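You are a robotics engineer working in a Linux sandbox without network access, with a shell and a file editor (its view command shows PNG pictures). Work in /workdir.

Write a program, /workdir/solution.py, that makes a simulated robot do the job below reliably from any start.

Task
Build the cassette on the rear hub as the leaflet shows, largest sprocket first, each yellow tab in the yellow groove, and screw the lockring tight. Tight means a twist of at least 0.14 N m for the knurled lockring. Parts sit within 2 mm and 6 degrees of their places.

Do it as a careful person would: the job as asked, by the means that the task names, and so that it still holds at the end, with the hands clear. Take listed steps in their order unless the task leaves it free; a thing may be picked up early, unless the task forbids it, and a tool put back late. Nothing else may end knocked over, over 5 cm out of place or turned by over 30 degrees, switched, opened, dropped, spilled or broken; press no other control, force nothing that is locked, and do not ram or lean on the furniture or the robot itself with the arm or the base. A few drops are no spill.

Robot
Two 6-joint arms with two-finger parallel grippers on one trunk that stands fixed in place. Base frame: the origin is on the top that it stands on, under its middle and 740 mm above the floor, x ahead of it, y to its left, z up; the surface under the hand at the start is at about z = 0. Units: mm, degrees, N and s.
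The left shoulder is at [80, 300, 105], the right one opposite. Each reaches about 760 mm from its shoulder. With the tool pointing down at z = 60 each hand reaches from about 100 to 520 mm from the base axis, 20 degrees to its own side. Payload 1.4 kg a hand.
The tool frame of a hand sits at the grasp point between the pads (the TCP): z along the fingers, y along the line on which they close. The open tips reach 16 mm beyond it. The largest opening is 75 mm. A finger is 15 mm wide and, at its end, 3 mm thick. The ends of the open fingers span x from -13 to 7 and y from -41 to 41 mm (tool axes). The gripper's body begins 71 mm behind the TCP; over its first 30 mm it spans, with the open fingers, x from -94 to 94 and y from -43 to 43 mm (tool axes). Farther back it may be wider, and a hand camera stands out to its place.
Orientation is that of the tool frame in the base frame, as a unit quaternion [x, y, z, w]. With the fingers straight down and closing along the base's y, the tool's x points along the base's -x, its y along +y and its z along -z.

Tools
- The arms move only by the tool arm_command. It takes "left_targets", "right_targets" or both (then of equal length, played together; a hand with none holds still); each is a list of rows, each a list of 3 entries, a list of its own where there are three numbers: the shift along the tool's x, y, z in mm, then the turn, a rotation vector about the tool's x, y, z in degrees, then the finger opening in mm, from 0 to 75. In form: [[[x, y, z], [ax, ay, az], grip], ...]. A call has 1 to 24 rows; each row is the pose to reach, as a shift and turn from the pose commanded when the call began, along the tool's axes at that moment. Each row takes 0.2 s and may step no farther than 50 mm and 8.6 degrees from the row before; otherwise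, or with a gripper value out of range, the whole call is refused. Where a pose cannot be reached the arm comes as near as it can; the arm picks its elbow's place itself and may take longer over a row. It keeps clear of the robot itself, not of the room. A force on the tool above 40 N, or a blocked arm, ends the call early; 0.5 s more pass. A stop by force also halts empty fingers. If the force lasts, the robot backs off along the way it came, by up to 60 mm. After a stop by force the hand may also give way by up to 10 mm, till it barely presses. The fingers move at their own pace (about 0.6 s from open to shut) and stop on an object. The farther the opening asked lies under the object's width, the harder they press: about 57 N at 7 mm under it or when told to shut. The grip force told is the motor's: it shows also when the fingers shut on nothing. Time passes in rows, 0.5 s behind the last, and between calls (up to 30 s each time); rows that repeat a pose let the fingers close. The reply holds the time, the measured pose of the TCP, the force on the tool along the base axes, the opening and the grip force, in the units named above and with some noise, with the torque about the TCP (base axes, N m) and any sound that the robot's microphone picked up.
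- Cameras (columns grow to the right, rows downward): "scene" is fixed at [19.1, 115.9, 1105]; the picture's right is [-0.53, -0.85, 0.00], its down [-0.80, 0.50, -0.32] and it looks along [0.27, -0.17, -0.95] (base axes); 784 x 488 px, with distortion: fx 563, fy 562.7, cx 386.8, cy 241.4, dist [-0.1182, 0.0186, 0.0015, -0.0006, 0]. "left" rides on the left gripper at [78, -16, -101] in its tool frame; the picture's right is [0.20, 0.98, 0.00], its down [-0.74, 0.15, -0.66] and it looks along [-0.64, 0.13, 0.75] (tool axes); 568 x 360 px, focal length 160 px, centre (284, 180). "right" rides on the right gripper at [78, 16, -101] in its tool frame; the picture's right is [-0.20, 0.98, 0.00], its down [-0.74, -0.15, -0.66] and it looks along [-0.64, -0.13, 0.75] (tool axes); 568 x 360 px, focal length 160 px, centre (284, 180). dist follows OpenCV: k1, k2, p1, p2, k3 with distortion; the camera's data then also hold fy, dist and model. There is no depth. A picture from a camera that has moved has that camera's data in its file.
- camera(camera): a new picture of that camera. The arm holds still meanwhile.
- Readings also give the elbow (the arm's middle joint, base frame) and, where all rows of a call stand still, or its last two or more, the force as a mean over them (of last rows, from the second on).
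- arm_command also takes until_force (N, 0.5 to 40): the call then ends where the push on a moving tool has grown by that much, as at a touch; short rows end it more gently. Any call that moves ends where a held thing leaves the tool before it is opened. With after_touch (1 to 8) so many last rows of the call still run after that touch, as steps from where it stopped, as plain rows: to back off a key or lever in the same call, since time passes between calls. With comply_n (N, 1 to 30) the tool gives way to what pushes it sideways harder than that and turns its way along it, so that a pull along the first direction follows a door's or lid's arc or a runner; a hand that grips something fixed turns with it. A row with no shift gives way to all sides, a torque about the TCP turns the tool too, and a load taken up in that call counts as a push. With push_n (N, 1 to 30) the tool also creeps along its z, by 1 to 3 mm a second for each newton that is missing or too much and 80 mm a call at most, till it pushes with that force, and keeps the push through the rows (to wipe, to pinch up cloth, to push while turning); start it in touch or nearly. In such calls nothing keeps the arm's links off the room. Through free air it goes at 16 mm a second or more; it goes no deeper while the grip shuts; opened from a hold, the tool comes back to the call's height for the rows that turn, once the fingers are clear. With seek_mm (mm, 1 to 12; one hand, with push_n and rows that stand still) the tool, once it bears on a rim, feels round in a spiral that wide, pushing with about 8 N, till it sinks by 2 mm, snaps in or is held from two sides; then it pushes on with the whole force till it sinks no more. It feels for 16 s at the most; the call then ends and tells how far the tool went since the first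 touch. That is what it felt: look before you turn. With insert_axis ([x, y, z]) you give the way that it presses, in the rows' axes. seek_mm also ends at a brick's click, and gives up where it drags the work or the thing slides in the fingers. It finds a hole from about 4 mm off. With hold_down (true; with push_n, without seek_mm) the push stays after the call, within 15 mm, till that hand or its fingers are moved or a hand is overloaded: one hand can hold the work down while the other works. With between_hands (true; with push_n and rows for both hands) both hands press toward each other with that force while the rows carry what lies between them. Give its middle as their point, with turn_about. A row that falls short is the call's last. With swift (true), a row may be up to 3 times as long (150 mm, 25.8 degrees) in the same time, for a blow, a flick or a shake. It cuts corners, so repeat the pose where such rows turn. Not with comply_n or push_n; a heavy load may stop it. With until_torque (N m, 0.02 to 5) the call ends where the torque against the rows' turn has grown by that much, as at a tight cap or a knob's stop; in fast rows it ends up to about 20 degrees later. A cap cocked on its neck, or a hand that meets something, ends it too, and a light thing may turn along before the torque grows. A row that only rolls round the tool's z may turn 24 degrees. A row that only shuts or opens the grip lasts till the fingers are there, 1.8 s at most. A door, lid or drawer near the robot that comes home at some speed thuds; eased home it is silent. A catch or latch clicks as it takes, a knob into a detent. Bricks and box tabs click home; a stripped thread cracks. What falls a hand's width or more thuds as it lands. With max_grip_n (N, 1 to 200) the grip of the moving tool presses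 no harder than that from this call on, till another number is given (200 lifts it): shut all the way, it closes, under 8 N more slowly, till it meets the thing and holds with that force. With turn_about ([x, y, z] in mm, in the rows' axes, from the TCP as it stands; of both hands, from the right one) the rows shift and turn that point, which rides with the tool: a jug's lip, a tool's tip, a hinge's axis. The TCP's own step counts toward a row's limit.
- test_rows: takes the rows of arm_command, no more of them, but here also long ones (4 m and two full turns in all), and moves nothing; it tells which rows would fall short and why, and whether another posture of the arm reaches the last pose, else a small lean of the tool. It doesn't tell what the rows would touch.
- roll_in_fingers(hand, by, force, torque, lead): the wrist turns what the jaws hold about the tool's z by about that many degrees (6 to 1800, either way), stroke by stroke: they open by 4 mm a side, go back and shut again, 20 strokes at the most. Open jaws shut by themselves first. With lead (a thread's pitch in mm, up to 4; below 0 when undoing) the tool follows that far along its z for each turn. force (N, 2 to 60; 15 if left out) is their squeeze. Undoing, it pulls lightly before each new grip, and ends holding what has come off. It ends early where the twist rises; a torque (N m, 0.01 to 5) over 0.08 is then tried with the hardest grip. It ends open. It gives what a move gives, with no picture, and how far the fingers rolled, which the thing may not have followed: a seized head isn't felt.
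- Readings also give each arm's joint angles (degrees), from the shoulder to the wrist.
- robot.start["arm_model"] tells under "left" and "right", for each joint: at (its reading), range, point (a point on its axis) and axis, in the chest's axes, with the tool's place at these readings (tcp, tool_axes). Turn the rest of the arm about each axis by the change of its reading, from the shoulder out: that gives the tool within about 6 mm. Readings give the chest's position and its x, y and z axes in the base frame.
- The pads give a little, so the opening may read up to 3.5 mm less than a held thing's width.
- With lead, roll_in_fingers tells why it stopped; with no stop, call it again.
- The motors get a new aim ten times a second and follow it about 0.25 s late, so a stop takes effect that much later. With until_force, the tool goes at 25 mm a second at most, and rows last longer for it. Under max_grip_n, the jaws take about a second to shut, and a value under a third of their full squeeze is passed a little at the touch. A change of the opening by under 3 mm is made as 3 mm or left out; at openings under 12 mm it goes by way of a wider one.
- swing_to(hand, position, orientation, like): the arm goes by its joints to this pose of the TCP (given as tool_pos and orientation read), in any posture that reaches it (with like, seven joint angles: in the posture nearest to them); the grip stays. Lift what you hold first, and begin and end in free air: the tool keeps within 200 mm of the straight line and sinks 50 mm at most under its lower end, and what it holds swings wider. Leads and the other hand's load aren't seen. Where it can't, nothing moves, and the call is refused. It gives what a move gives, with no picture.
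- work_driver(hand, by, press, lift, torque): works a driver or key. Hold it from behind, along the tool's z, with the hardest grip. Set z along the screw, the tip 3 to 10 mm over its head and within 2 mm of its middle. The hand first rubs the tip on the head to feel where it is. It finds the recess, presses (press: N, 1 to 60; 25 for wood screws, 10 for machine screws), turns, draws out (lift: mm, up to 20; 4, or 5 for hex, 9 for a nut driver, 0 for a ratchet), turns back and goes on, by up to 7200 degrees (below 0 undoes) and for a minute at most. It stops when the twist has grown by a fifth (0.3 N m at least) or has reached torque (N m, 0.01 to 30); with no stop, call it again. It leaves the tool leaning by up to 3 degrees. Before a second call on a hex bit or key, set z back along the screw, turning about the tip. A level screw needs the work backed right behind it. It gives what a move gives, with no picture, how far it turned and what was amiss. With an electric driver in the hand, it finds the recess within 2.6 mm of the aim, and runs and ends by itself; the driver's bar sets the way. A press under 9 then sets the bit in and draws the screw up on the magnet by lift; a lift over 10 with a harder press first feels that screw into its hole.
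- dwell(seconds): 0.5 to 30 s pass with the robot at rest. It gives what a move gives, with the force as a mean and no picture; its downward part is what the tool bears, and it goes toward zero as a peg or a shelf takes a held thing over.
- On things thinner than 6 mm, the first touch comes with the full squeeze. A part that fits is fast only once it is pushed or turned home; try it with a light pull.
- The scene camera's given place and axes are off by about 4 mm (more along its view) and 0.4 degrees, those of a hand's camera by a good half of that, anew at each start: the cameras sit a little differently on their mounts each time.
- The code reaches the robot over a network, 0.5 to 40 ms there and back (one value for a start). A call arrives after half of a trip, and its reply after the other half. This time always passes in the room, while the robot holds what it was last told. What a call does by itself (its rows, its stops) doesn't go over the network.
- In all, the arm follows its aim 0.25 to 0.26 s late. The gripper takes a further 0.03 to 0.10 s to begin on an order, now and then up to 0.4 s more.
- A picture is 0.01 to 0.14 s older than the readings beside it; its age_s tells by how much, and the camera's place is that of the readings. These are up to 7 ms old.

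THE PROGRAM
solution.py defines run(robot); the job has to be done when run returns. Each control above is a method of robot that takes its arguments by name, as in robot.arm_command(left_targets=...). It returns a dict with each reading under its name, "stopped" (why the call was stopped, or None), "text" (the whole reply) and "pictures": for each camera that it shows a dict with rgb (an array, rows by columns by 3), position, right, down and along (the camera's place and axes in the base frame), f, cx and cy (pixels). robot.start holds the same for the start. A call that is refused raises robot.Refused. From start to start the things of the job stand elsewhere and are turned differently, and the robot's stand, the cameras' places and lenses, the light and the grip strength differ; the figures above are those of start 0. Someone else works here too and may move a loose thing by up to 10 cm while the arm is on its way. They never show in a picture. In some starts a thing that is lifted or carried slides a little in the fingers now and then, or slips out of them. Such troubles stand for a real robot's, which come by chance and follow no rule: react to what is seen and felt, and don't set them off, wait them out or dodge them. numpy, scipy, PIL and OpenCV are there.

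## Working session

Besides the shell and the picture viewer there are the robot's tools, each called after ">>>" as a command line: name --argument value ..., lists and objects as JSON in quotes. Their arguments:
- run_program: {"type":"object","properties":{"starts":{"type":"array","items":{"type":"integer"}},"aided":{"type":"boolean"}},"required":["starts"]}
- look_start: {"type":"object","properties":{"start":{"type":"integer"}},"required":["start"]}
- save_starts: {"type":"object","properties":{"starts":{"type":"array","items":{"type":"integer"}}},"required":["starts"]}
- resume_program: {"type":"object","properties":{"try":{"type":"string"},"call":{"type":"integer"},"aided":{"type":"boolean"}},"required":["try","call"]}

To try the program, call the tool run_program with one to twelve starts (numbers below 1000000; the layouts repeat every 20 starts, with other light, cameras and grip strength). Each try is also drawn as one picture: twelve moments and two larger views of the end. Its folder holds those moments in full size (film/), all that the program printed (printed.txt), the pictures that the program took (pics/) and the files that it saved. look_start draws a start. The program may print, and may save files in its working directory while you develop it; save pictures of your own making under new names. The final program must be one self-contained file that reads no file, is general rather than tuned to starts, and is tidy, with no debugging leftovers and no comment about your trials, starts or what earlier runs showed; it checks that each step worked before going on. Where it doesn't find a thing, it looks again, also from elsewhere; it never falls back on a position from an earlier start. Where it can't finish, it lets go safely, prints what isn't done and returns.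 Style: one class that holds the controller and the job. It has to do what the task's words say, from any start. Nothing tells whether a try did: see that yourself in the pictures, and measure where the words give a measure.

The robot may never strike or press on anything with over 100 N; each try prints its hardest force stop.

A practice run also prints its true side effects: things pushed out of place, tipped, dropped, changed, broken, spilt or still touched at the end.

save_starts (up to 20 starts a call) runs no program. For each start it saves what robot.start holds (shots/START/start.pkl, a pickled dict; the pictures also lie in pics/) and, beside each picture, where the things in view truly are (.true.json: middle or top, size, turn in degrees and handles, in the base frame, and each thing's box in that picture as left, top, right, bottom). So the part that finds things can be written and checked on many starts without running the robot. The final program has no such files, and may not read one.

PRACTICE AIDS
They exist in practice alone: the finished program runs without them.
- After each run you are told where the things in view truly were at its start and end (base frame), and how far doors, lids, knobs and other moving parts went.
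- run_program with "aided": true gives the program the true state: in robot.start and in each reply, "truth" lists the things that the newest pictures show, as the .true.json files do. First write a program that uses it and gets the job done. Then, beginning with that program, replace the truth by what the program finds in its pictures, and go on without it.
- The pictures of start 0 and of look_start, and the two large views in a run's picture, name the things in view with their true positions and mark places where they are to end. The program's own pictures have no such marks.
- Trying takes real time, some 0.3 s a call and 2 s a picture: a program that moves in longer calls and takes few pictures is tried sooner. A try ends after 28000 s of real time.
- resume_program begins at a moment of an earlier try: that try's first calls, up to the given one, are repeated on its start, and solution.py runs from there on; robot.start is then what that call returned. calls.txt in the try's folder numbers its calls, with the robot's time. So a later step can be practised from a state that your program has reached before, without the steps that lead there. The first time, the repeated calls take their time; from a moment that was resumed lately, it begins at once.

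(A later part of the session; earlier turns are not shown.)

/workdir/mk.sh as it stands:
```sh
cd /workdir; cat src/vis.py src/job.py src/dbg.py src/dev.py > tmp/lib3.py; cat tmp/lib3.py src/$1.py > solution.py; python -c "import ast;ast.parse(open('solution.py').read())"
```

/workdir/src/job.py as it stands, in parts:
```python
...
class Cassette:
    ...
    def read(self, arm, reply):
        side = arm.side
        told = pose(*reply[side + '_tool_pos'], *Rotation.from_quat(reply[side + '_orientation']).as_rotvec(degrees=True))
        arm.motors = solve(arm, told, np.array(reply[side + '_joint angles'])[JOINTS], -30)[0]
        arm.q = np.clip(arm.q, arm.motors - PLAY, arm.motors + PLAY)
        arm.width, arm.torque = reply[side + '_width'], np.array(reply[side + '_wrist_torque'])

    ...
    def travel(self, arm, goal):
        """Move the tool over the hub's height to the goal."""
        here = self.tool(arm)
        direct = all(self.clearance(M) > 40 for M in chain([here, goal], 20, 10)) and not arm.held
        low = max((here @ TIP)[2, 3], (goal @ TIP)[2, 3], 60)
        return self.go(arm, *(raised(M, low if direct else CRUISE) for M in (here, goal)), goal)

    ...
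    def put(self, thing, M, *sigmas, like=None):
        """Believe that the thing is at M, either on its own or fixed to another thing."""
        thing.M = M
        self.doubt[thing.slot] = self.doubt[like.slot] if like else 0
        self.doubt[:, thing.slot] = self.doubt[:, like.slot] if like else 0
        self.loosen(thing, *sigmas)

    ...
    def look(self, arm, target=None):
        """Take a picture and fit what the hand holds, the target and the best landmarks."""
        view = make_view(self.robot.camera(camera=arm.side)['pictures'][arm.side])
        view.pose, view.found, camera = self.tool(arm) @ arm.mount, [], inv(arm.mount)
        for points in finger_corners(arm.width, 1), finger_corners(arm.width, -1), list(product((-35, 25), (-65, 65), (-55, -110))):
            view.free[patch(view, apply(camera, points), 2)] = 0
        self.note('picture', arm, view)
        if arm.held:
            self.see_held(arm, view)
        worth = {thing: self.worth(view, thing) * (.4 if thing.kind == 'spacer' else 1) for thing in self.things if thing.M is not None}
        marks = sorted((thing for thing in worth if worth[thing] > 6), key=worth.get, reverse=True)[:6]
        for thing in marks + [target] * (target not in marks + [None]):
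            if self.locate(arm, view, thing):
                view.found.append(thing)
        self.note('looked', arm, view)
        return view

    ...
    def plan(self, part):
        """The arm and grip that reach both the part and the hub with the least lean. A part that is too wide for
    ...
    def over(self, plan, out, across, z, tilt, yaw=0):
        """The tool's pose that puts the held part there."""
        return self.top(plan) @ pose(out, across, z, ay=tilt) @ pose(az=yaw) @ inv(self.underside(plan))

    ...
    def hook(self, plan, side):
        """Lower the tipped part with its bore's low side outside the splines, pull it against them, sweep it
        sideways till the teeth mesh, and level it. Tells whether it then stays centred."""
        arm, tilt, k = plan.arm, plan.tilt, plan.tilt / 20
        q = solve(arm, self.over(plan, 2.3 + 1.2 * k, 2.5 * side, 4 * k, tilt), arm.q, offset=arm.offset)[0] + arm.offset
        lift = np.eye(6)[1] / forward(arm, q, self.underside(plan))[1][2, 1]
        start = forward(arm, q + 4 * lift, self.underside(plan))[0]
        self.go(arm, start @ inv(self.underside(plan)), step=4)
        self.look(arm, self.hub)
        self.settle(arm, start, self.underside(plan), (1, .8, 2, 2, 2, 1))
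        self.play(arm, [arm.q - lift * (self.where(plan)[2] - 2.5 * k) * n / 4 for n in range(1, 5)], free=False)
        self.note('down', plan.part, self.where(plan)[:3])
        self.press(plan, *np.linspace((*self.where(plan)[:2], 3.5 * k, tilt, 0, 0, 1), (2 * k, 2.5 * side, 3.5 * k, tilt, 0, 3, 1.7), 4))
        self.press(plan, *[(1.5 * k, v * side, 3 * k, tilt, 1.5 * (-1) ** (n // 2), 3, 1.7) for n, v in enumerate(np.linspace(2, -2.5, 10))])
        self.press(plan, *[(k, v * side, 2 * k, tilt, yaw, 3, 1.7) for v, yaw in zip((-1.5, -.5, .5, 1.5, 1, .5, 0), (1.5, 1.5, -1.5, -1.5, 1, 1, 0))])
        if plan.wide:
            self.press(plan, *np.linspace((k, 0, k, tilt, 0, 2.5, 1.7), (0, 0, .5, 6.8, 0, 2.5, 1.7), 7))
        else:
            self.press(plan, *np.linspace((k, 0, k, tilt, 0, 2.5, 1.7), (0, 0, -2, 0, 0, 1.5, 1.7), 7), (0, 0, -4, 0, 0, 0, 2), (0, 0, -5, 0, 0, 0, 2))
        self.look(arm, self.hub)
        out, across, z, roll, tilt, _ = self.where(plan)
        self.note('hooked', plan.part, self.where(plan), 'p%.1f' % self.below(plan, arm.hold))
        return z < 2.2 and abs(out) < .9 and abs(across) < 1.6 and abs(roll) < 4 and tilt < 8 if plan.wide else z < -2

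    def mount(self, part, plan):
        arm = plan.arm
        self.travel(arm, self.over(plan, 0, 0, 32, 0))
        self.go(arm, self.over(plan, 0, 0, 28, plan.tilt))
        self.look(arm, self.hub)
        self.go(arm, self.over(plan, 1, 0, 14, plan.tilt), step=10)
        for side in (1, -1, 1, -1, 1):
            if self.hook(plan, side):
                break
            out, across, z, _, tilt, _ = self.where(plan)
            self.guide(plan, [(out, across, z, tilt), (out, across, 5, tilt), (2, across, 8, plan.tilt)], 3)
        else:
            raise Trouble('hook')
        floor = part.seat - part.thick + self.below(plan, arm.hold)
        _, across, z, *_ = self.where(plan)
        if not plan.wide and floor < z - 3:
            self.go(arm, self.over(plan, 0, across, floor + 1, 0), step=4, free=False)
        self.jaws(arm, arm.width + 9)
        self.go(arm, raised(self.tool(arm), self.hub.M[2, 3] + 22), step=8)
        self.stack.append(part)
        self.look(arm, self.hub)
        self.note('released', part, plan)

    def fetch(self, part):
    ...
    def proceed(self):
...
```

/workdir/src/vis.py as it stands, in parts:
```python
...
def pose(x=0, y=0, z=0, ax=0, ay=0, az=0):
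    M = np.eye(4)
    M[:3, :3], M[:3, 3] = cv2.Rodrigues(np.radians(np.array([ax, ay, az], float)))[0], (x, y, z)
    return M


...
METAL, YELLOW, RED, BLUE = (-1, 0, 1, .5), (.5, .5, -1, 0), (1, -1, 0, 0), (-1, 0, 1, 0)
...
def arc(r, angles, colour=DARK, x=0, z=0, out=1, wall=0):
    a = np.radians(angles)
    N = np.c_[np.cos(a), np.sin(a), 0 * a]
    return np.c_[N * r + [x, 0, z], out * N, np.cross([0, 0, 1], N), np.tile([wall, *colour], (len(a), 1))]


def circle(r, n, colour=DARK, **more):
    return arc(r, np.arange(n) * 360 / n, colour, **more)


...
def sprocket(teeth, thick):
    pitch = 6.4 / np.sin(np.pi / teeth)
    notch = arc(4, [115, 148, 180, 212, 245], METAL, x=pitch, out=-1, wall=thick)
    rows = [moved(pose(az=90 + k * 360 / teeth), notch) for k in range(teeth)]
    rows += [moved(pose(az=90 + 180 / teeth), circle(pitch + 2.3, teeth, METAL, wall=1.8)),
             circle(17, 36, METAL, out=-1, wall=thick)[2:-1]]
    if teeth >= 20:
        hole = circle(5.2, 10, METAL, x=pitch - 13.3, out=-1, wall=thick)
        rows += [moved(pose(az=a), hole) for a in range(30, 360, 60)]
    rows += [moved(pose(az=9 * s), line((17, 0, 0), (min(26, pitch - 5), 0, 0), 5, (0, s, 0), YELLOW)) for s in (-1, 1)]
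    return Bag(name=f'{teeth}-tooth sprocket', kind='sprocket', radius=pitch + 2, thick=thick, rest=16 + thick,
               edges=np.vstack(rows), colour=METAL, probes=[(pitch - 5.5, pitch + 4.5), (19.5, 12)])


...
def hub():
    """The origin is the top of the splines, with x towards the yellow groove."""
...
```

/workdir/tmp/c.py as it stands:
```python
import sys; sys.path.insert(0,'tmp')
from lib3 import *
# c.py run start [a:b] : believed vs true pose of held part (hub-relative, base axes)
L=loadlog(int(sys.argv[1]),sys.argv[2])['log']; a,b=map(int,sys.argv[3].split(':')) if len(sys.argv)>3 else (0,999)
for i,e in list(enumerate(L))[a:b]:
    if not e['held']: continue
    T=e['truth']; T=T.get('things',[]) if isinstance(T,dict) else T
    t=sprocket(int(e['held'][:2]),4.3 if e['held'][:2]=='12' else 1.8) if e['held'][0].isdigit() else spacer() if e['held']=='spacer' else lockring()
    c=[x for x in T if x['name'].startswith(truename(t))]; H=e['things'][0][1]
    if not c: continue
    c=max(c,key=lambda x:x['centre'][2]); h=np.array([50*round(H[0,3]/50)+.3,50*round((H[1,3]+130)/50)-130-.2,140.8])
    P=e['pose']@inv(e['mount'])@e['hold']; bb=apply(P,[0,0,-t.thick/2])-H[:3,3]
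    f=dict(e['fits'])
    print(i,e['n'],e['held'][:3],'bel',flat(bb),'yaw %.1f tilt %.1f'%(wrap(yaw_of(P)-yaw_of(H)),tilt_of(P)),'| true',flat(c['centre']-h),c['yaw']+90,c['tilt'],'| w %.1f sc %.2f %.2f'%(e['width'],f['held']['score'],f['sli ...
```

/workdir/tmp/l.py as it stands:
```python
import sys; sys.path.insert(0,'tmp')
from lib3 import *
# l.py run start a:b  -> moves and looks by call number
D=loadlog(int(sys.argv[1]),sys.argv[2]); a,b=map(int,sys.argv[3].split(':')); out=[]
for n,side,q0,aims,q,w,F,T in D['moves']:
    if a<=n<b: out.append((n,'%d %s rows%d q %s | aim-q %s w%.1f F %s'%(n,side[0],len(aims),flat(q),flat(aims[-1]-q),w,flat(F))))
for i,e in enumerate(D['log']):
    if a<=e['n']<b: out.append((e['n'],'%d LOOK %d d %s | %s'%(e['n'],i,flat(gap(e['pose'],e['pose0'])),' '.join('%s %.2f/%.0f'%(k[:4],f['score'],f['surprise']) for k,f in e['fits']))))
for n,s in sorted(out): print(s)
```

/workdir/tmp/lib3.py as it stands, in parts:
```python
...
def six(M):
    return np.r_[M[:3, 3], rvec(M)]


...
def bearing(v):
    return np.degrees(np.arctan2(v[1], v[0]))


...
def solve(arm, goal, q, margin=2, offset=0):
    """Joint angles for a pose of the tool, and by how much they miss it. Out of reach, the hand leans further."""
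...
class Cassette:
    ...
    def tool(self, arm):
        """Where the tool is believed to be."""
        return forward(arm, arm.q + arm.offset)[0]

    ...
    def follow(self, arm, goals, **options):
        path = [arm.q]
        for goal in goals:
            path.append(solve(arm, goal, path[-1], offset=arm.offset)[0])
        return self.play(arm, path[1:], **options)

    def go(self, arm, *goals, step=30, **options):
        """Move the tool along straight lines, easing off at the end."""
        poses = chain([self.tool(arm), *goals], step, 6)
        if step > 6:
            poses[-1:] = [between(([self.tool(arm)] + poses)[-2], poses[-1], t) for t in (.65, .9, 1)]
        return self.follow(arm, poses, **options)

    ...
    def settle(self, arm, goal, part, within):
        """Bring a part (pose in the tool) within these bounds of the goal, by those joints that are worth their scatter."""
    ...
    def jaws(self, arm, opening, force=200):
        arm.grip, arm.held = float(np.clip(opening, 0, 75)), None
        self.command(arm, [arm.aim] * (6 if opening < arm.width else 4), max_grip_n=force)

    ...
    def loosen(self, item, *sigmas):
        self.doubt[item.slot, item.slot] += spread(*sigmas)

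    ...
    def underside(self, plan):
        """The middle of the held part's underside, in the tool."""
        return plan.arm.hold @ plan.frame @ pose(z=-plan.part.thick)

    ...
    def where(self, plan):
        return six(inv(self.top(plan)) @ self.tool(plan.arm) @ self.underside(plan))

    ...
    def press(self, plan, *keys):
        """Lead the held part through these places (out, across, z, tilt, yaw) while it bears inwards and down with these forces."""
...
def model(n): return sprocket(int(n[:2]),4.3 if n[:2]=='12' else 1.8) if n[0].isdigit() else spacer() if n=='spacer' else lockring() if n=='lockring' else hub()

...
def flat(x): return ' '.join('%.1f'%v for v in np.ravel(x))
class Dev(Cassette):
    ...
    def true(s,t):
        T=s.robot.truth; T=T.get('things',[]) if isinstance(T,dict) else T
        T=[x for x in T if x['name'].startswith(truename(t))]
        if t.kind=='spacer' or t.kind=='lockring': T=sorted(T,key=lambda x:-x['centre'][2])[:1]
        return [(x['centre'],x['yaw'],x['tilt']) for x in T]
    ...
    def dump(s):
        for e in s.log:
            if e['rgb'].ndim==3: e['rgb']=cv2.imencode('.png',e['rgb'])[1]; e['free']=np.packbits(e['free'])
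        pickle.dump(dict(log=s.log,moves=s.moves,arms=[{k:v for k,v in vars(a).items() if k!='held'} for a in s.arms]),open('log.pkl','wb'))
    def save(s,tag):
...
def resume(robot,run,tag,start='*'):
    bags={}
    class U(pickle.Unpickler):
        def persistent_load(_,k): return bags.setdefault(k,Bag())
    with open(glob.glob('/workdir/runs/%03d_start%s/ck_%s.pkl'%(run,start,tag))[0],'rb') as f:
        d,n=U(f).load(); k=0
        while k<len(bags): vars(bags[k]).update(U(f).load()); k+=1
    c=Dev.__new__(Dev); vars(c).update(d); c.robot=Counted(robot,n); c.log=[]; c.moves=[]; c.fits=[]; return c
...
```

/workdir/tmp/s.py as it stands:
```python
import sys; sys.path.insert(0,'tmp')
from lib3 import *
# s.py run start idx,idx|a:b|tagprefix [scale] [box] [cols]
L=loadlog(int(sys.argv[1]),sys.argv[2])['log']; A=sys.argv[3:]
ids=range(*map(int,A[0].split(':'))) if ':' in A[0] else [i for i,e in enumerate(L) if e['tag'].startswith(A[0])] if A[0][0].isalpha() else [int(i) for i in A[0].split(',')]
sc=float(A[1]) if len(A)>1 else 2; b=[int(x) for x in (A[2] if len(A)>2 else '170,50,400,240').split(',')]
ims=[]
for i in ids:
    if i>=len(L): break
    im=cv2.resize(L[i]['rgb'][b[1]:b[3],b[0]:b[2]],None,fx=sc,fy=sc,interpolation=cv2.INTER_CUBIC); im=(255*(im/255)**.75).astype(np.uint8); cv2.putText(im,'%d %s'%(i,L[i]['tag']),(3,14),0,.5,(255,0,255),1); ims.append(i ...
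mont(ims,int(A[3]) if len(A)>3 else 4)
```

```bash
cd /workdir && python - <<'E'
s=open('src/vis.py').read()
s=s.replace("x=pitch, out=-1, wall=thick)","x=pitch, out=-1, wall=1.8)")
s=s.replace("""             circle(17, 36, METAL, out=-1, wall=thick)[2:-1]]
""","""             *(arc(r, np.r_[first:330:40] + a, METAL, out=-1, wall=1.8) for r, first in ((16.1, 40), (17.4, 60)) for a in (-4, 4))]
""")
s=s.replace("hole = circle(5.2, 10, METAL, x=pitch - 13.3, out=-1, wall=thick)","hole = circle(min(5.2, pitch - 36.3), 10, METAL, x=pitch - 13.3, out=-1, wall=1.8)")
open('src/vis.py','w').write(s)
s=open('src/job.py').read()
s=s.replace("""        worth = {thing: self.worth(view, thing) * (.4 if thing.kind == 'spacer' else 1) for thing in self.things if thing.M is not None}
""","""        covered = [part for part in self.stack[1:-2] + self.stack[-2:-1] * (self.stack[-2:-1] and self.stack[-2].kind == 'spacer' or 0)]
        worth = {thing: self.worth(view, thing) * (.4 if thing.kind == 'spacer' else 1)
                 for thing in self.things if thing.M is not None and thing not in covered}
""")
s=s.replace("""        self.stack.append(part)
        self.look(arm, self.hub)
""","""        self.look(arm, self.hub)
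        self.stack.append(part)
        self.put(part, self.hub.M @ pose(z=part.seat), .2, .2, .2, .1, .1, 1, like=self.hub)
""")
open('src/job.py','w').write(s)
E
cat > src/y10.py <<'E'
def run(robot):
    c=resume(robot,43,'15',4)
    try:
        for p in c.parts:
            if p.kind=='sprocket': p.edges=model(p.name).edges
        for p in c.stack: c.put(p,c.hub.M@pose(z=p.seat),.2,.2,.2,.1,.1,1,like=c.hub)
        c.proceed()
        part=c.parts[-1]; plan=c.fetch(part); arm=plan.arm; print(arm.width)
        c.travel(arm, c.over(plan, 0, 0, 32, 0)); c.look(arm,c.hub); c.plan_=plan; c.save('lock'); print('#',c.robot.n)
    except Trouble as e: print('TROUBLE',e)
    finally: c.dump()
E
sh mk.sh y10; grep -n "^# " runs/043_start4/printed.txt | tail -1
```

```text
31:# 529 12-tooth sprocket ('left', 14, -20) 263.0 91.4 20.4
```

>>> resume_program --try "runs/043_start4" --call 529 --aided true

```text
start 4: the program ran to its end; ended at 760 s after 52 calls; force stops 0; side effects: cog lockring is still touched; picture: runs/044_start4/film.png
truly, at the start (base frame, mm): twenty eight tooth sprocket middle [375.0, 285.0, 17.0], turned -82.0 degrees; cassette spacer middle [176.0, 194.0, 17.0], turned -90.0 degrees; twenty six tooth sprocket middle [378.0, -348.0, 17.0], turned -104.0 degrees; cassette spacer middle [176.0, 119.0, 17.0], turned -90.0 degrees; twenty four tooth sprocket middle [385.0, 140.0, 17.0], turned -85.0 degrees; cassette spacer middle [176.0, 44.0, 17.0], turned -90.0 degrees; twenty two tooth sprocket middle [388.0, -210.0, 17.0], turned -73.0 degrees; cassette spacer middle [176.0, -31.0, 17.0], turned -90.0 degrees; twenty tooth sprocket middle [235.0, 300.0, 17.0], turned -99.0 degrees; cassette spacer middle [176.0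, -106.0, 17.0], turned -90.0 degrees; eighteen tooth sprocket middle [245.0, -365.0, 17.0], turned -78.0 degrees; cassette spacer middle [176.0, -181.0, 17.0], turned -90.0 degrees; sixteen tooth sprocket middle [260.0, 185.0, 17.0], turned -96.0 degrees; cassette spacer middle [176.0, -256.0, 17.0], turned -90.0 degrees; fourteen tooth sprocket middle [270.0, -258.0, 17.0], turned -106.0 degrees; twelve tooth sprocket middle [270.0, 92.0, 18.0], turned -80.0 degrees
truly, at the end (base frame, mm): twenty eight tooth sprocket middle [301.0, -30.0, 106.0], turned -90.0 degrees; twenty six tooth sprocket middle [301.0, -30.0, 110.0], turned -90.0 degrees; twenty four tooth sprocket middle [301.0, -30.0, 114.0], turned -90.0 degrees; twenty two tooth sprocket middle [301.0, -30.0, 119.0], turned -90.0 degrees; twenty tooth sprocket middle [301.0, -30.0, 123.0], turned -90.0 degrees; eighteen tooth sprocket middle [301.0, -30.0, 127.0], turned -90.0 degrees; sixteen tooth sprocket middle [301.0, -30.0, 131.0], turned -90.0 degrees; fourteen tooth sprocket middle [301.0, -30.0, 136.0], turned -90.0 degrees; twelve tooth sprocket middle [301.0, -30.0, 139.0], turned -90.0 degrees; knurled lockring middle [294.0, -33.0, 176.0], turned 113.0 degrees; rear hub middle [301.0, -30.0, 79.0], turned -90.0 degrees; cassette board middle [300.0, -30.0, 8.0], turned -90.0 degrees; cassette leaflet middle [577.0, -7.0, 133.0], turned -91.0 degrees
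# 530 12-tooth sprocket ('left', 14, -20) 263.0 91.4 20.4
 grip w-2.0 p0.6; hooked -1.1 -0.3 -3.3 0.1 1.1 0.7 p1.0; released 7 [([301.0, -30.0, 139.0], -90.0, 0)] want 139.2
# 568 lockring ('right', 16, -60) 227.0 -133.1 20.4
 grip w-1.1 p-0.3;37.3
# 581
```

```bash
cd /workdir && python tmp/l.py 44 4 529:590 | grep LOOK | cut -c1-190; python tmp/c.py 44 4 | cut -c1-170; python tmp/s.py 44 4 7,8,9,11,12 5 225,85,345,215 3
```

```text
533 LOOK 0 d -1.9 2.2 -1.1 -0.4 -0.8 -0.1 | 12-t 0.93/0 28-t 0.74/2 lock 0.88/15
535 LOOK 1 d 1.3 0.4 -0.0 0.0 -0.0 0.2 | 12-t 0.89/2
537 LOOK 2 d 1.0 0.4 -0.2 0.1 -0.0 0.2 | 12-t 0.91/2
545 LOOK 3 d -0.2 -0.2 -0.0 -0.0 0.0 -0.0 | 12-t 0.89/1
549 LOOK 4 d -1.1 -0.9 -2.2 0.4 0.8 -0.4 | held 0.64/1 slid 0.63/1 14-t 0.86/0 28-t 0.86/1 lock 1.00/2 hub 1.00/1
552 LOOK 5 d 0.5 -0.0 -0.1 -0.1 0.1 0.0 | held 0.68/0 slid 0.68/0 14-t 0.83/0 hub 0.94/1 28-t 0.84/1 lock 1.00/0
564 LOOK 6 d -0.5 -1.0 0.3 -0.1 -0.1 0.1 | held 0.91/2 slid 0.91/0 hub 1.00/0 28-t 0.83/1 lock 1.00/1
567 LOOK 7 d -0.3 0.1 -0.1 0.1 -0.0 -0.0 | 14-t 0.37/5 hub 1.00/0 lock 1.00/1 28-t 0.80/1
571 LOOK 8 d 2.7 -0.8 1.0 0.1 0.1 0.9 | lock 1.00/0 28-t 0.70/2
573 LOOK 9 d 1.0 -0.2 0.2 0.0 -0.0 0.0 | lock 1.00/1
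575 LOOK 10 d 0.5 -0.2 -0.1 0.0 0.0 -0.0 | lock 0.99/0
578 LOOK 11 d 0.0 0.0 0.0 0.0 0.0 0.0 | lock 0.99/0
581 LOOK 12 d -8.2 0.8 0.7 -0.3 0.2 -1.2 | held 1.00/0 slid 1.00/0 12-t 0.87/2 hub 0.97/4 28-t 0.72/1 14-t 0.55/0
4 549 12- bel -3.3 -2.7 24.1 yaw -1.2 tilt 8.7 | true -2.3 -2.8 25.2 -1.0 10 | w 51.5 sc 0.64 0.63 slid 0.2 0.2 0.6 2.0 0.4 -0.8
5 552 12- bel -3.4 -1.1 10.0 yaw -0.0 tilt 10.1 | true -3.3 -0.8 12.2 0.0 11 | w 51.5 sc 0.68 0.68 slid -0.1 0.0 -0.1 -0.3 0.1 0.0
6 564 12- bel 1.1 -0.1 -1.1 yaw 0.7 tilt 0.9 | true 0.7 0.2 0.2 1.0 1 | w 51.5 sc 0.91 0.91 slid 0.7 -0.2 0.7 0.0 -0.2 0.0
```

View /workdir/tmp/a.png

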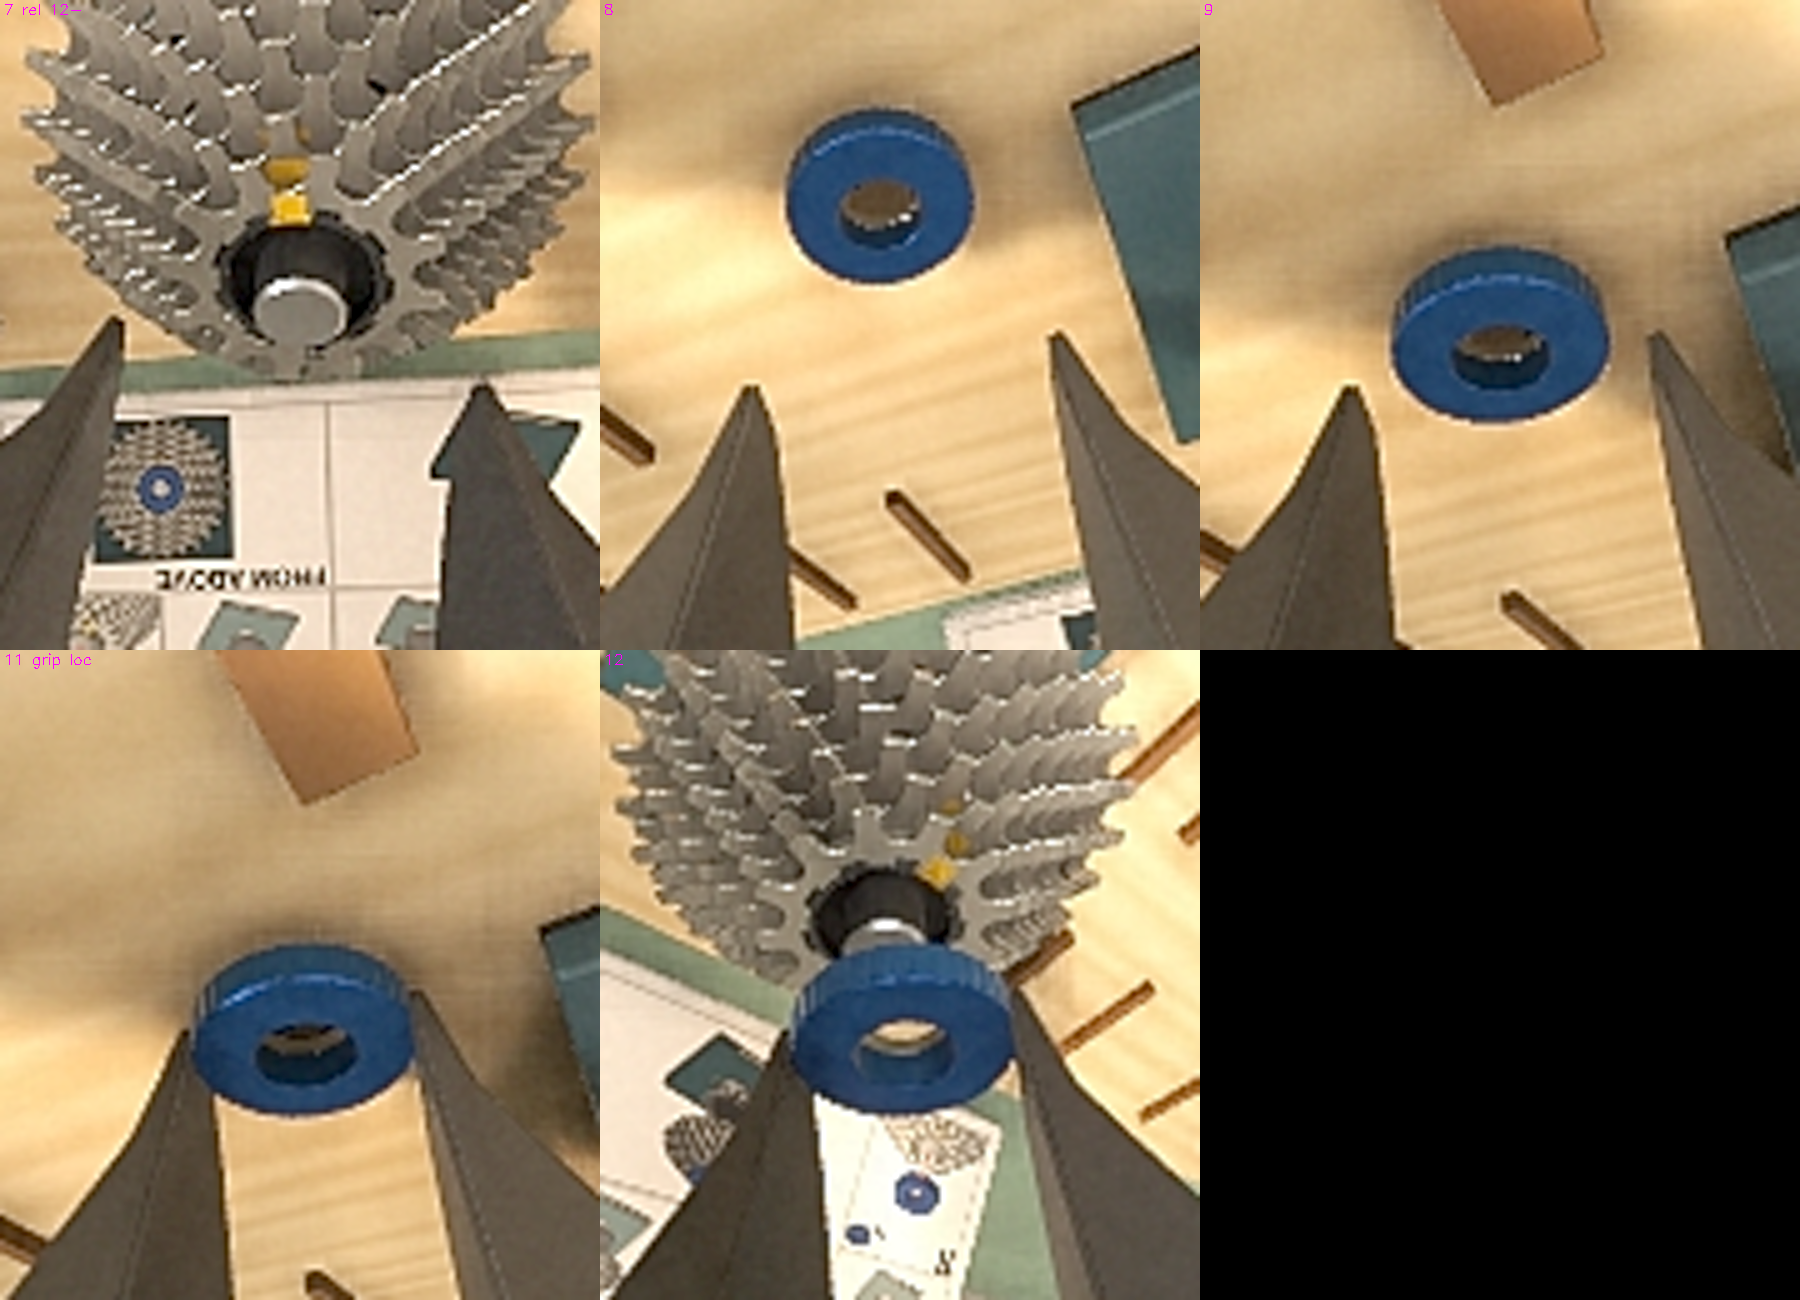

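```bash
cd /workdir && tail -2 runs/044_start4/calls.txt; head -2 runs/044_start4/calls.txt
cat > src/y11.py <<'E'
def run(robot):
    c=resume(robot,44,'lock',4); plan=c.plan_; arm=plan.arm; part=plan.part
    def show(tag,look=True):
        if look: c.look(arm,c.hub)
        print(tag,flat(c.where(plan)),c.true(part) if look else '','F',flat(c.robot.last[arm.side+'_ft_force']),'T',arm.torque,'lag',flat(arm.aim-arm.motors),'w',arm.width)
    try:
        c.go(arm,c.over(plan,0,0,13,0),step=8); show('at13')
        c.settle(arm,c.over(plan,0,0,12,0)@c.underside(plan),c.underside(plan),(.5,.5,2,1,1,5)); show('settled')
        c.press(plan,*np.linspace((0,0,11,0,0,0,0),(0,0,6,0,0,0,1.5),6)); show('down6')
        c.press(plan,*[(np.cos(a)*r,np.sin(a)*r,5,0,0,0,2) for a,r in zip(np.arange(20)*.9,np.r_[np.linspace(.5,2,14),np.linspace(2,0,6)])]); show('spiral')
        c.press(plan,*[(0,0,3,0,0,0,3)]*3); show('down3')
        for k in range(1,4):
            c.press(plan,*[(0,0,3,0,-a,0,3) for a in np.linspace(15*k-15,15*k,5)]); show('turn%d'%k)
            print(c.robot.last['text'][-300:].replace('\n',' | ') if k==3 else '')
    except Trouble as e: print('TROUBLE',e)
    finally: c.dump()
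E
sh mk.sh y11
```

```text
580 760.3 s arm_command
581 760.3 s camera
1 3.5 s arm_command
2 4.8 s arm_command
```

>>> resume_program --try "runs/044_start4" --call 581 --aided true

```text
start 4: the program ran to its end; ended at 777 s after 17 calls; force stops 0; side effects: cog lockring is still touched; picture: runs/045_start4/film.png
truly, at the start (base frame, mm): twenty eight tooth sprocket middle [375.0, 285.0, 17.0], turned -82.0 degrees; cassette spacer middle [176.0, 194.0, 17.0], turned -90.0 degrees; twenty six tooth sprocket middle [378.0, -348.0, 17.0], turned -104.0 degrees; cassette spacer middle [176.0, 119.0, 17.0], turned -90.0 degrees; twenty four tooth sprocket middle [385.0, 140.0, 17.0], turned -85.0 degrees; cassette spacer middle [176.0, 44.0, 17.0], turned -90.0 degrees; twenty two tooth sprocket middle [388.0, -210.0, 17.0], turned -73.0 degrees; cassette spacer middle [176.0, -31.0, 17.0], turned -90.0 degrees; twenty tooth sprocket middle [235.0, 300.0, 17.0], turned -99.0 degrees; cassette spacer middle [176.0, -106.0, 17.0], turned -90.0 degrees; eighteen tooth sprocket middle [245.0, -365.0, 17.0], turned -78.0 degrees; cassette spacer middle [176.0, -181.0, 17.0], turned -90.0 degrees; sixteen tooth sprocket middle [260.0, 185.0, 17.0], turned -96.0 degrees; cassette spacer middle [176.0, -256.0, 17.0], turned -90.0 degrees; fourteen tooth sprocket middle [270.0, -258.0, 17.0], turned -106.0 degrees; twelve tooth sprocket middle [270.0, 92.0, 18.0], turned -80.0 degrees
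truly, at the end (base frame, mm): twenty eight tooth sprocket middle [302.0, -30.0, 106.0], turned -90.0 degrees; twenty six tooth sprocket middle [301.0, -30.0, 110.0], turned -90.0 degrees; twenty four tooth sprocket middle [301.0, -30.0, 114.0], turned -90.0 degrees; twenty two tooth sprocket middle [302.0, -30.0, 119.0], turned -90.0 degrees; twenty tooth sprocket middle [302.0, -30.0, 123.0], turned -90.0 degrees; eighteen tooth sprocket middle [302.0, -30.0, 127.0], turned -90.0 degrees; sixteen tooth sprocket middle [301.0, -30.0, 131.0], turned -90.0 degrees; fourteen tooth sprocket middle [302.0, -30.0, 136.0], turned -90.0 degrees; twelve tooth sprocket middle [302.0, -30.0, 139.0], turned -90.0 degrees; knurled lockring middle [301.0, -30.0, 150.0], turned 77.0 degrees; rear hub middle [301.0, -30.0, 79.0], turned -90.0 degrees; cassette board middle [300.0, -30.0, 8.0], turned -90.0 degrees; cassette leaflet middle [577.0, -7.0, 133.0], turned -91.0 degrees
at13 -1.1 0.7 15.3 0.1 0.9 -0.2 [([303.0, -30.0, 158.0], 114.0, 1)] F -0.4 1.0 1.0 T [-0.04  0.01  0.01] lag -0.4 0.5 0.6 -0.5 -0.6 -0.4 w 37.3
settled 0.1 0.1 11.2 -0.1 1.0 -0.9 [([302.0, -30.0, 153.0], 113.0, 2)] F -1.5 -1.3 -2.0 T [ 0.01  0.   -0.01] lag -0.0 -0.3 0.2 -0.4 -0.1 0.0 w 37.3
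down6 0.3 -0.1 8.1 0.0 1.4 0.1 [([301.0, -30.0, 150.0], 116.0, 0)] F 2.1 1.1 7.1 T [-0.05  0.1  -0.08] lag 0.1 0.5 1.8 -0.6 -0.1 -0.2 w 37.0
spiral 0.2 0.1 8.3 0.3 1.3 0.1 [([301.0, -30.0, 150.0], 117.0, 0)] F -0.7 0.7 4.6 T [-0.07 -0.18 -0.04] lag -0.0 0.6 1.2 -0.9 -0.2 0.2 w 36.8
down3 0.4 0.0 8.0 0.2 1.4 -0.4 [([301.0, -30.0, 150.0], 118.0, 0)] F -1.7 -1.2 4.4 T [-0.09 -0.13 -0.05] lag -0.4 1.8 1.5 -0.1 -0.4 -0.3 w 36.8
turn1 0.3 0.0 8.0 0.2 1.3 -14.6 [([301.0, -30.0, 150.0], 106.0, 0)] F -1.6 -0.2 5.1 T [-0.01 -0.02  0.04] lag -0.5 1.4 1.6 -0.6 0.1 0.7 w 36.3

turn2 0.3 0.1 8.0 0.1 1.1 -29.5 [([301.0, -30.0, 150.0], 91.0, 0)] F -1.3 0.8 10.0 T [-0.05 -0.01  0.1 ] lag -0.6 1.8 1.6 -0.1 0.3 0.8 w 36.3

turn3 0.3 -0.1 7.9 0.0 1.0 -44.4 [([301.0, -30.0, 150.0], 77.0, 0)] F 0.2 1.0 9.7 T [-0.15 -0.11  0.07] lag -0.7 1.6 1.9 -0.3 0.3 0.7 w 36.1
: 36.1 | right_finger_force: 45.4 | right_joint angles: [48.6, 19.4, 0.0, 70.8, 77.9, 97.6, 41.3] | right_elbow: [131.1, -218.9, 354.0] | right joints allow a turn about the tool's z of: [70.0, -170.0] | chest position: [-0.2, -0.1, 105.2] | chest axes: [[1.0, 0.0, 0.0001], [0.0, 1.0, 0.0], [-0.0001, 0.0, 1.0]]
```

```bash
cd /workdir && cat > src/y11.py <<'E'
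def run(robot):
    c=resume(robot,44,'lock',4); plan=c.plan_; arm=plan.arm; part=plan.part
    def show(tag,look=True):
        if look: c.look(arm,c.hub)
        print(tag,flat(c.where(plan)),c.true(part) if look else '','F',flat(c.robot.last[arm.side+'_ft_force']),'T',arm.torque,'lag',flat(arm.aim-arm.motors),'w',arm.width)
    try:
        c.go(arm,c.over(plan,0,0,13,0),step=8); show('at13')
        c.settle(arm,c.over(plan,0,0,12,0)@c.underside(plan),c.underside(plan),(.5,.5,2,1,1,5)); show('settled')
        for z in (10,8.5,7): c.press(plan,*[(0,0,z,0,0,0,.5)]*2); show('down%g'%z)
        for x,y in ((3,0),(0,3),(-3,0),(0,-3),(0,0)): c.press(plan,*[(x,y,7,0,0,0,.5)]*3); show('side %d %d'%(x,y))
        c.press(plan,*np.linspace((0,0,8,0,0,0,0),(0,0,12,0,0,0,0),4)); show('up')
        c.press(plan,*np.linspace((0,0,12,0,0,0,0),(0,0,7,0,0,0,1),4)); show('down')
        hold=arm.hold; part.M=None
        for k in range(10):
            c.jaws(arm,48)
            c.follow(arm,[c.over(plan,0,0,7.5-k*.25,0,a) for a in np.linspace(c.where(plan)[5],35,10)])
            if k%2==0: show('open')
            c.jaws(arm,0,20)
            c.press(plan,*[(0,0,7.5-k*.25,0,a,0,2) for a in np.linspace(35,-45,14)])
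            if k%2==0: show('turned')
        c.jaws(arm,48); show('end')
    except Trouble as e: print('TROUBLE',e)
    finally: c.dump()
E
sh mk.sh y11
```

```text
(no output)
```

>>> resume_program --try "runs/044_start4" --call 581 --aided true

```text
start 4: the program ran to its end; ended at 897 s after 77 calls; force stops 0; side effects: none; picture: runs/046_start4/film.png
truly, at the start (base frame, mm): twenty eight tooth sprocket middle [375.0, 285.0, 17.0], turned -82.0 degrees; cassette spacer middle [176.0, 194.0, 17.0], turned -90.0 degrees; twenty six tooth sprocket middle [378.0, -348.0, 17.0], turned -104.0 degrees; cassette spacer middle [176.0, 119.0, 17.0], turned -90.0 degrees; twenty four tooth sprocket middle [385.0, 140.0, 17.0], turned -85.0 degrees; cassette spacer middle [176.0, 44.0, 17.0], turned -90.0 degrees; twenty two tooth sprocket middle [388.0, -210.0, 17.0], turned -73.0 degrees; cassette spacer middle [176.0, -31.0, 17.0], turned -90.0 degrees; twenty tooth sprocket middle [235.0, 300.0, 17.0], turned -99.0 degrees; cassette spacer middle [176.0, -106.0, 17.0], turned -90.0 degrees; eighteen tooth sprocket middle [245.0, -365.0, 17.0], turned -78.0 degrees; cassette spacer middle [176.0, -181.0, 17.0], turned -90.0 degrees; sixteen tooth sprocket middle [260.0, 185.0, 17.0], turned -96.0 degrees; cassette spacer middle [176.0, -256.0, 17.0], turned -90.0 degrees; fourteen tooth sprocket middle [270.0, -258.0, 17.0], turned -106.0 degrees; twelve tooth sprocket middle [270.0, 92.0, 18.0], turned -80.0 degrees
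truly, at the end (base frame, mm): twenty eight tooth sprocket middle [301.0, -30.0, 106.0], turned -90.0 degrees; twenty six tooth sprocket middle [301.0, -30.0, 110.0], turned -90.0 degrees; twenty four tooth sprocket middle [301.0, -30.0, 114.0], turned -90.0 degrees; twenty two tooth sprocket middle [301.0, -30.0, 119.0], turned -90.0 degrees; twenty tooth sprocket middle [301.0, -30.0, 123.0], turned -90.0 degrees; eighteen tooth sprocket middle [301.0, -30.0, 127.0], turned -90.0 degrees; sixteen tooth sprocket middle [301.0, -30.0, 131.0], turned -90.0 degrees; fourteen tooth sprocket middle [302.0, -30.0, 136.0], turned -90.0 degrees; twelve tooth sprocket middle [302.0, -30.0, 139.0], turned -90.0 degrees; knurled lockring middle [301.0, -30.0, 148.0], turned 104.0 degrees; rear hub middle [301.0, -30.0, 79.0], turned -90.0 degrees; cassette board middle [300.0, -30.0, 8.0], turned -90.0 degrees; cassette leaflet middle [577.0, -7.0, 133.0], turned -91.0 degrees
 F -3.7 0.5 -1.2 T [-0.2  -0.37 -0.19] lag -0.8 0.5 -0.0 -0.4 -0.6 -0.9 w 36.8
side -3 0 0.4 -0.1 8.7 -0.2 1.0 -0.4 [([301.0, -30.0, 150.0], 117.0, 0)] F -3.2 -2.0 -0.5 T [-0.15 -0.33 -0.17] lag 0.1 0.9 -0.5 -0.5 0.3 -0.5 w 36.8
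side 0 -3 0.4 -0.3 8.9 0.2 1.3 -0.6 [([301.0, -30.0, 150.0], 117.0, 0)] F 0.4 -1.4 -0.9 T [ 0.16  0.16 -0.11] lag 0.4 0.9 -0.4 0.1 0.0 0.0 w 36.8
side 0 0 0.7 0.1 9.0 -0.1 1.3 -1.0 [([301.0, -30.0, 150.0], 117.0, 0)] F -2.1 -1.5 -0.6 T [-0.09 -0.3  -0.19] lag -0.2 0.6 0.1 -0.4 -0.7 -1.2 w 36.8
up 0.2 0.3 10.1 -0.2 0.9 -1.0 [([302.0, -30.0, 152.0], 121.0, 0)] F -1.4 -3.0 -1.9 T [ 0.03 -0.01 -0.04] lag 0.2 0.3 -0.6 0.1 -0.5 -1.2 w 36.1
down 0.3 0.1 9.1 0.3 -0.2 0.1 [([302.0, -30.0, 151.0], 122.0, 1)] F 0.8 0.6 3.1 T [ 0.04 -0.04 -0.03] lag 0.2 -0.0 1.2 -1.2 -0.1 -0.4 w 36.1
open -2.6 -1.1 7.1 -0.5 0.5 34.7 [([302.0, -30.0, 150.0], 122.0, 0)] F 1.7 1.3 1.7 T [ 0.01  0.01 -0.04] lag 0.3 -1.2 1.1 -0.4 -0.2 -0.4 w 48.1
turned -0.1 -0.8 6.2 0.2 0.1 -43.2 [([301.0, -30.0, 150.0], 43.0, 0)] F 3.3 3.5 3.6 T [-0.11  0.06  0.07] lag -0.3 -0.8 1.2 0.4 0.3 0.5 w 36.3
open 5.2 10.6 5.5 0.0 -0.6 26.5 [([302.0, -30.0, 150.0], -32.0, 0)] F 0.4 -1.3 0.5 T [ 0.03  0.01 -0.02] lag 0.3 -1.0 0.6 -0.2 -0.3 -0.1 w 47.6
turned -0.4 2.6 3.9 1.6 0.0 -41.6 [([302.0, -30.0, 150.0], -96.0, 0)] F 3.7 2.3 5.2 T [-0.16  0.05  0.05] lag 0.1 0.0 1.6 0.2 -0.9 0.9 w 36.6
open 4.1 -4.6 6.8 -0.7 -0.3 27.6 [([301.0, -30.0, 150.0], -175.0, 0)] F -1.4 -1.2 -2.0 T [ 0.02 -0.03 -0.03] lag 0.3 -1.0 0.5 -0.3 -0.4 -0.3 w 47.6
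turned -2.8 2.0 5.1 1.8 1.6 -37.0 [([301.0, -30.0, 149.0], 118.0, 0)] F 1.7 3.7 2.8 T [-0.06  0.    0.02] lag -0.3 -0.7 1.2 1.4 -0.2 0.6 w 36.6
open 2.2 -0.1 6.5 -0.2 -0.1 27.5 [([301.0, -30.0, 149.0], 42.0, 0)] F 1.4 1.4 1.3 T [0.01 0.05 0.01] lag 0.1 -1.4 1.3 -0.7 -0.5 -0.5 w 47.6
turned -2.9 5.5 4.1 0.4 0.7 -39.8 [([301.0, -30.0, 149.0], -24.0, 0)] F 1.6 0.9 2.8 T [-0.05  0.02  0.04] lag -0.2 -0.1 2.0 0.5 0.2 0.7 w 36.6
open 2.3 -2.7 6.4 0.0 0.1 29.9 [([301.0, -30.0, 149.0], -102.0, 0)] F 1.1 2.0 0.5 T [-0.02 -0.01 -0.03] lag 0.1 -1.0 0.7 -0.3 -0.7 -0.5 w 48.5
turned -9.6 11.3 2.0 0.8 2.2 -40.8 [([301.0, -30.0, 148.0], -178.0, 0)] F 1.1 0.6 1.2 T [ 0.04 -0.05  0.05] lag 0.0 -0.1 1.5 2.5 -0.5 0.3 w 32.0
  SHORT 657 arm can: row 1 (row 1: the arm can't take that pose from this posture; short by 0.0 mm and 3.0 degrees)
end -11.4 12.2 1.5 1.9 3.4 -42.3 [([301.0, -30.0, 148.0], 104.0, 0)] F 1.1 1.1 0.5 T [-0.03 -0.02 -0.04] lag 0.0 0.0 0.0 0.0 0.0 0.0 w 47.8
```

```bash
cd /workdir && cat > src/y11.py <<'E'
def run(robot):
    c=resume(robot,44,'lock',4); plan=c.plan_; arm=plan.arm; part=plan.part
    def show(tag):
        c.look(arm,part if part.M is not None else c.hub)
        print(tag,flat(six(inv(c.hub.M)@c.tool(arm)@pose(z=15))[:3]),'ring',part.M is not None and flat(six(inv(c.hub.M)@part.M)[:3]),c.true(part),'q',flat(arm.motors))
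    try:
        c.go(arm,c.over(plan,0,0,13,0),step=8); c.look(arm,c.hub)
        c.settle(arm,c.over(plan,0,0,12,0)@c.underside(plan),c.underside(plan),(.5,.5,2,1,1,5))
        c.press(plan,*np.linspace((0,0,11,0,0,0,0),(0,0,7,0,0,0,1),5)); show('down')
        c.jaws(arm,50); c.put(part,c.hub.M@pose(z=15),.2,.2,1,.2,.2,1,like=c.hub); part.seat=15; c.stack.append(part)
        x,y=c.hub.M[:2,3]
        for k in range(7):
            for lean in range(0,20):
                goal=pose(x,y,part.M[2,3]-4,az=bearing(arm.points[0,:2]-(x,y)))@pose(ay=lean)@pose(ax=180)@pose(z=-15)
                if solve(arm,goal,arm.rest,3)[1]<.2: break
            c.go(arm,goal,step=5); show('lean%d'%lean)
            goal=pose(x,y,part.M[2,3]-4,az=bearing(arm.points[0,:2]-(x,y)))@pose(ay=lean)@pose(ax=180)@pose(z=-15)
            c.settle(arm,goal@pose(z=15),pose(z=15),(1,1,.7,2,2,5))
            t=c.robot.last['clock']; r=c.robot.roll_in_fingers(hand=arm.side,by=540,force=12,torque=.2,lead=1)
            c.read(arm,r); arm.aim=arm.motors; arm.lag[:,0],arm.lag_doubt[:,0,0]=0,.5; arm.grip=arm.width
            print(r['text'].split('\n')[0][:330],'%.0fs'%(r['clock']-t),arm.width); c.loosen(part,0,0,1,0,0,0); show('after')
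            if k==4: c.save('lock2'); print('#',c.robot.n)
    except Trouble as e: print('TROUBLE',e)
    finally: c.dump()
E
sh mk.sh y11
```

```text
(no output)
```

>>> resume_program --try "runs/044_start4" --call 581 --aided true

```text
start 4: the program ran to its end; ended at 1129 s after 109 calls; force stops 0; side effects: none; picture: runs/047_start4/film.png
truly, at the start (base frame, mm): twenty eight tooth sprocket middle [375.0, 285.0, 17.0], turned -82.0 degrees; cassette spacer middle [176.0, 194.0, 17.0], turned -90.0 degrees; twenty six tooth sprocket middle [378.0, -348.0, 17.0], turned -104.0 degrees; cassette spacer middle [176.0, 119.0, 17.0], turned -90.0 degrees; twenty four tooth sprocket middle [385.0, 140.0, 17.0], turned -85.0 degrees; cassette spacer middle [176.0, 44.0, 17.0], turned -90.0 degrees; twenty two tooth sprocket middle [388.0, -210.0, 17.0], turned -73.0 degrees; cassette spacer middle [176.0, -31.0, 17.0], turned -90.0 degrees; twenty tooth sprocket middle [235.0, 300.0, 17.0], turned -99.0 degrees; cassette spacer middle [176.0, -106.0, 17.0], turned -90.0 degrees; eighteen tooth sprocket middle [245.0, -365.0, 17.0], turned -78.0 degrees; cassette spacer middle [176.0, -181.0, 17.0], turned -90.0 degrees; sixteen tooth sprocket middle [260.0, 185.0, 17.0], turned -96.0 degrees; cassette spacer middle [176.0, -256.0, 17.0], turned -90.0 degrees; fourteen tooth sprocket middle [270.0, -258.0, 17.0], turned -106.0 degrees; twelve tooth sprocket middle [270.0, 92.0, 18.0], turned -80.0 degrees
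truly, at the end (base frame, mm): twenty eight tooth sprocket middle [300.0, -30.0, 106.0], turned -91.0 degrees; twenty six tooth sprocket middle [300.0, -30.0, 110.0], turned -90.0 degrees; twenty four tooth sprocket middle [300.0, -30.0, 114.0], turned -90.0 degrees; twenty two tooth sprocket middle [300.0, -30.0, 119.0], turned -90.0 degrees; twenty tooth sprocket middle [300.0, -30.0, 123.0], turned -90.0 degrees; eighteen tooth sprocket middle [300.0, -30.0, 127.0], turned -90.0 degrees; sixteen tooth sprocket middle [300.0, -30.0, 131.0], turned -90.0 degrees; fourteen tooth sprocket middle [300.0, -30.0, 136.0], turned -90.0 degrees; twelve tooth sprocket middle [300.0, -30.0, 139.0], turned -90.0 degrees; knurled lockring middle [300.0, -30.0, 146.0], turned 101.0 degrees; rear hub middle [300.0, -30.0, 79.0], turned -90.0 degrees; cassette board middle [300.0, -30.0, 8.0], turned -90.0 degrees; cassette leaflet middle [577.0, -7.0, 133.0], turned -91.0 degrees
down -1.4 -1.8 10.5 ring False [([301.0, -30.0, 150.0], 115.0, 0)] q 50.9 13.9 77.9 68.4 92.0 -0.7
lean6 -1.7 -1.0 11.0 ring 0.0 0.0 14.8 [([301.0, -30.0, 150.0], 115.0, 0)] q 50.6 23.7 64.4 80.9 92.0 -0.5
  STOP 597 the grip shut on nothing
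clock: 811.2 37s 44.9
after 2.8 2.3 0.3 ring -0.1 -0.0 13.6 [([301.0, -30.0, 150.0], -157.0, 0)] q 57.8 17.7 75.9 79.2 92.3 -73.2
lean6 -2.7 -1.3 11.7 ring -0.1 0.0 14.0 [([301.0, -30.0, 150.0], -162.0, 0)] q 50.7 24.2 63.3 81.7 92.4 -0.7
  STOP 612 the grip shut on nothing
clock: 872.6 47s 63.7
after -4.5 1.6 -9.4 ring -0.1 -0.0 13.2 [([301.0, -30.0, 149.0], 96.0, 0)] q 44.9 20.5 74.0 76.2 91.2 45.5
lean6 3.0 -1.9 7.9 ring -0.2 -0.0 13.5 [([301.0, -30.0, 149.0], 96.0, 0)] q 51.5 23.4 65.4 80.8 91.8 -0.2
  STOP 624 the grip shut on nothing
clock: 919.4 36s 45.1
after 3.0 1.7 1.7 ring -0.1 0.0 12.6 [([301.0, -30.0, 148.0], 167.0, 0)] q 57.9 16.4 77.2 78.2 92.1 -74.6
lean6 -2.5 -3.1 11.7 ring -0.2 0.0 12.9 [([301.0, -30.0, 148.0], 167.0, 0)] q 50.8 24.4 63.1 81.7 91.9 -1.2
  STOP 646 the grip shut on nothing
clock: 976.1 35s 44.9
after 2.2 2.6 1.8 ring -0.2 0.0 12.3 [([301.0, -30.0, 148.0], -120.0, 0)] q 58.4 17.7 75.6 79.6 93.4 -73.1
lean6 -3.1 -2.2 9.9 ring -0.2 0.0 12.2 [([300.0, -30.0, 148.0], -123.0, 0)] q 50.4 23.0 65.6 79.7 91.5 -0.9
  STOP 659 the grip shut on nothing
clock: 1024.7 35s 45.1
after 2.7 2.1 0.3 ring -0.2 0.1 11.3 [([300.0, -30.0, 147.0], -50.0, 0)] q 58.2 16.6 77.3 78.0 92.4 -72.8
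# 660
lean5 -3.9 -4.7 12.3 ring -0.2 0.1 11.3 [([300.0, -30.0, 147.0], -52.0, 0)] q 51.0 25.3 61.8 82.4 92.4 -0.6
  STOP 683 the grip shut on nothing
clock: 1075.5 26s 44.9
after 3.6 1.4 0.3 ring -0.2 0.1 10.9 [([300.0, -30.0, 146.0], -156.0, 0)] q 58.6 17.9 75.6 79.8 92.9 -73.9
lean5 -6.0 -5.6 13.3 ring -0.2 0.1 11.1 [([300.0, -30.0, 146.0], -158.0, 0)] q 50.6 25.0 61.8 81.8 92.0 -0.6
  STOP 689 the twist at the wrist rose to the torque asked for
clock: 1128.7 48s 75.0
after 0.1 -1.2 -4.9 ring -0.2 0.0 10.2 [([300.0, -30.0, 146.0], 101.0, 0)] q 56.5 22.3 70.7 79.6 92.3 -49.0
```

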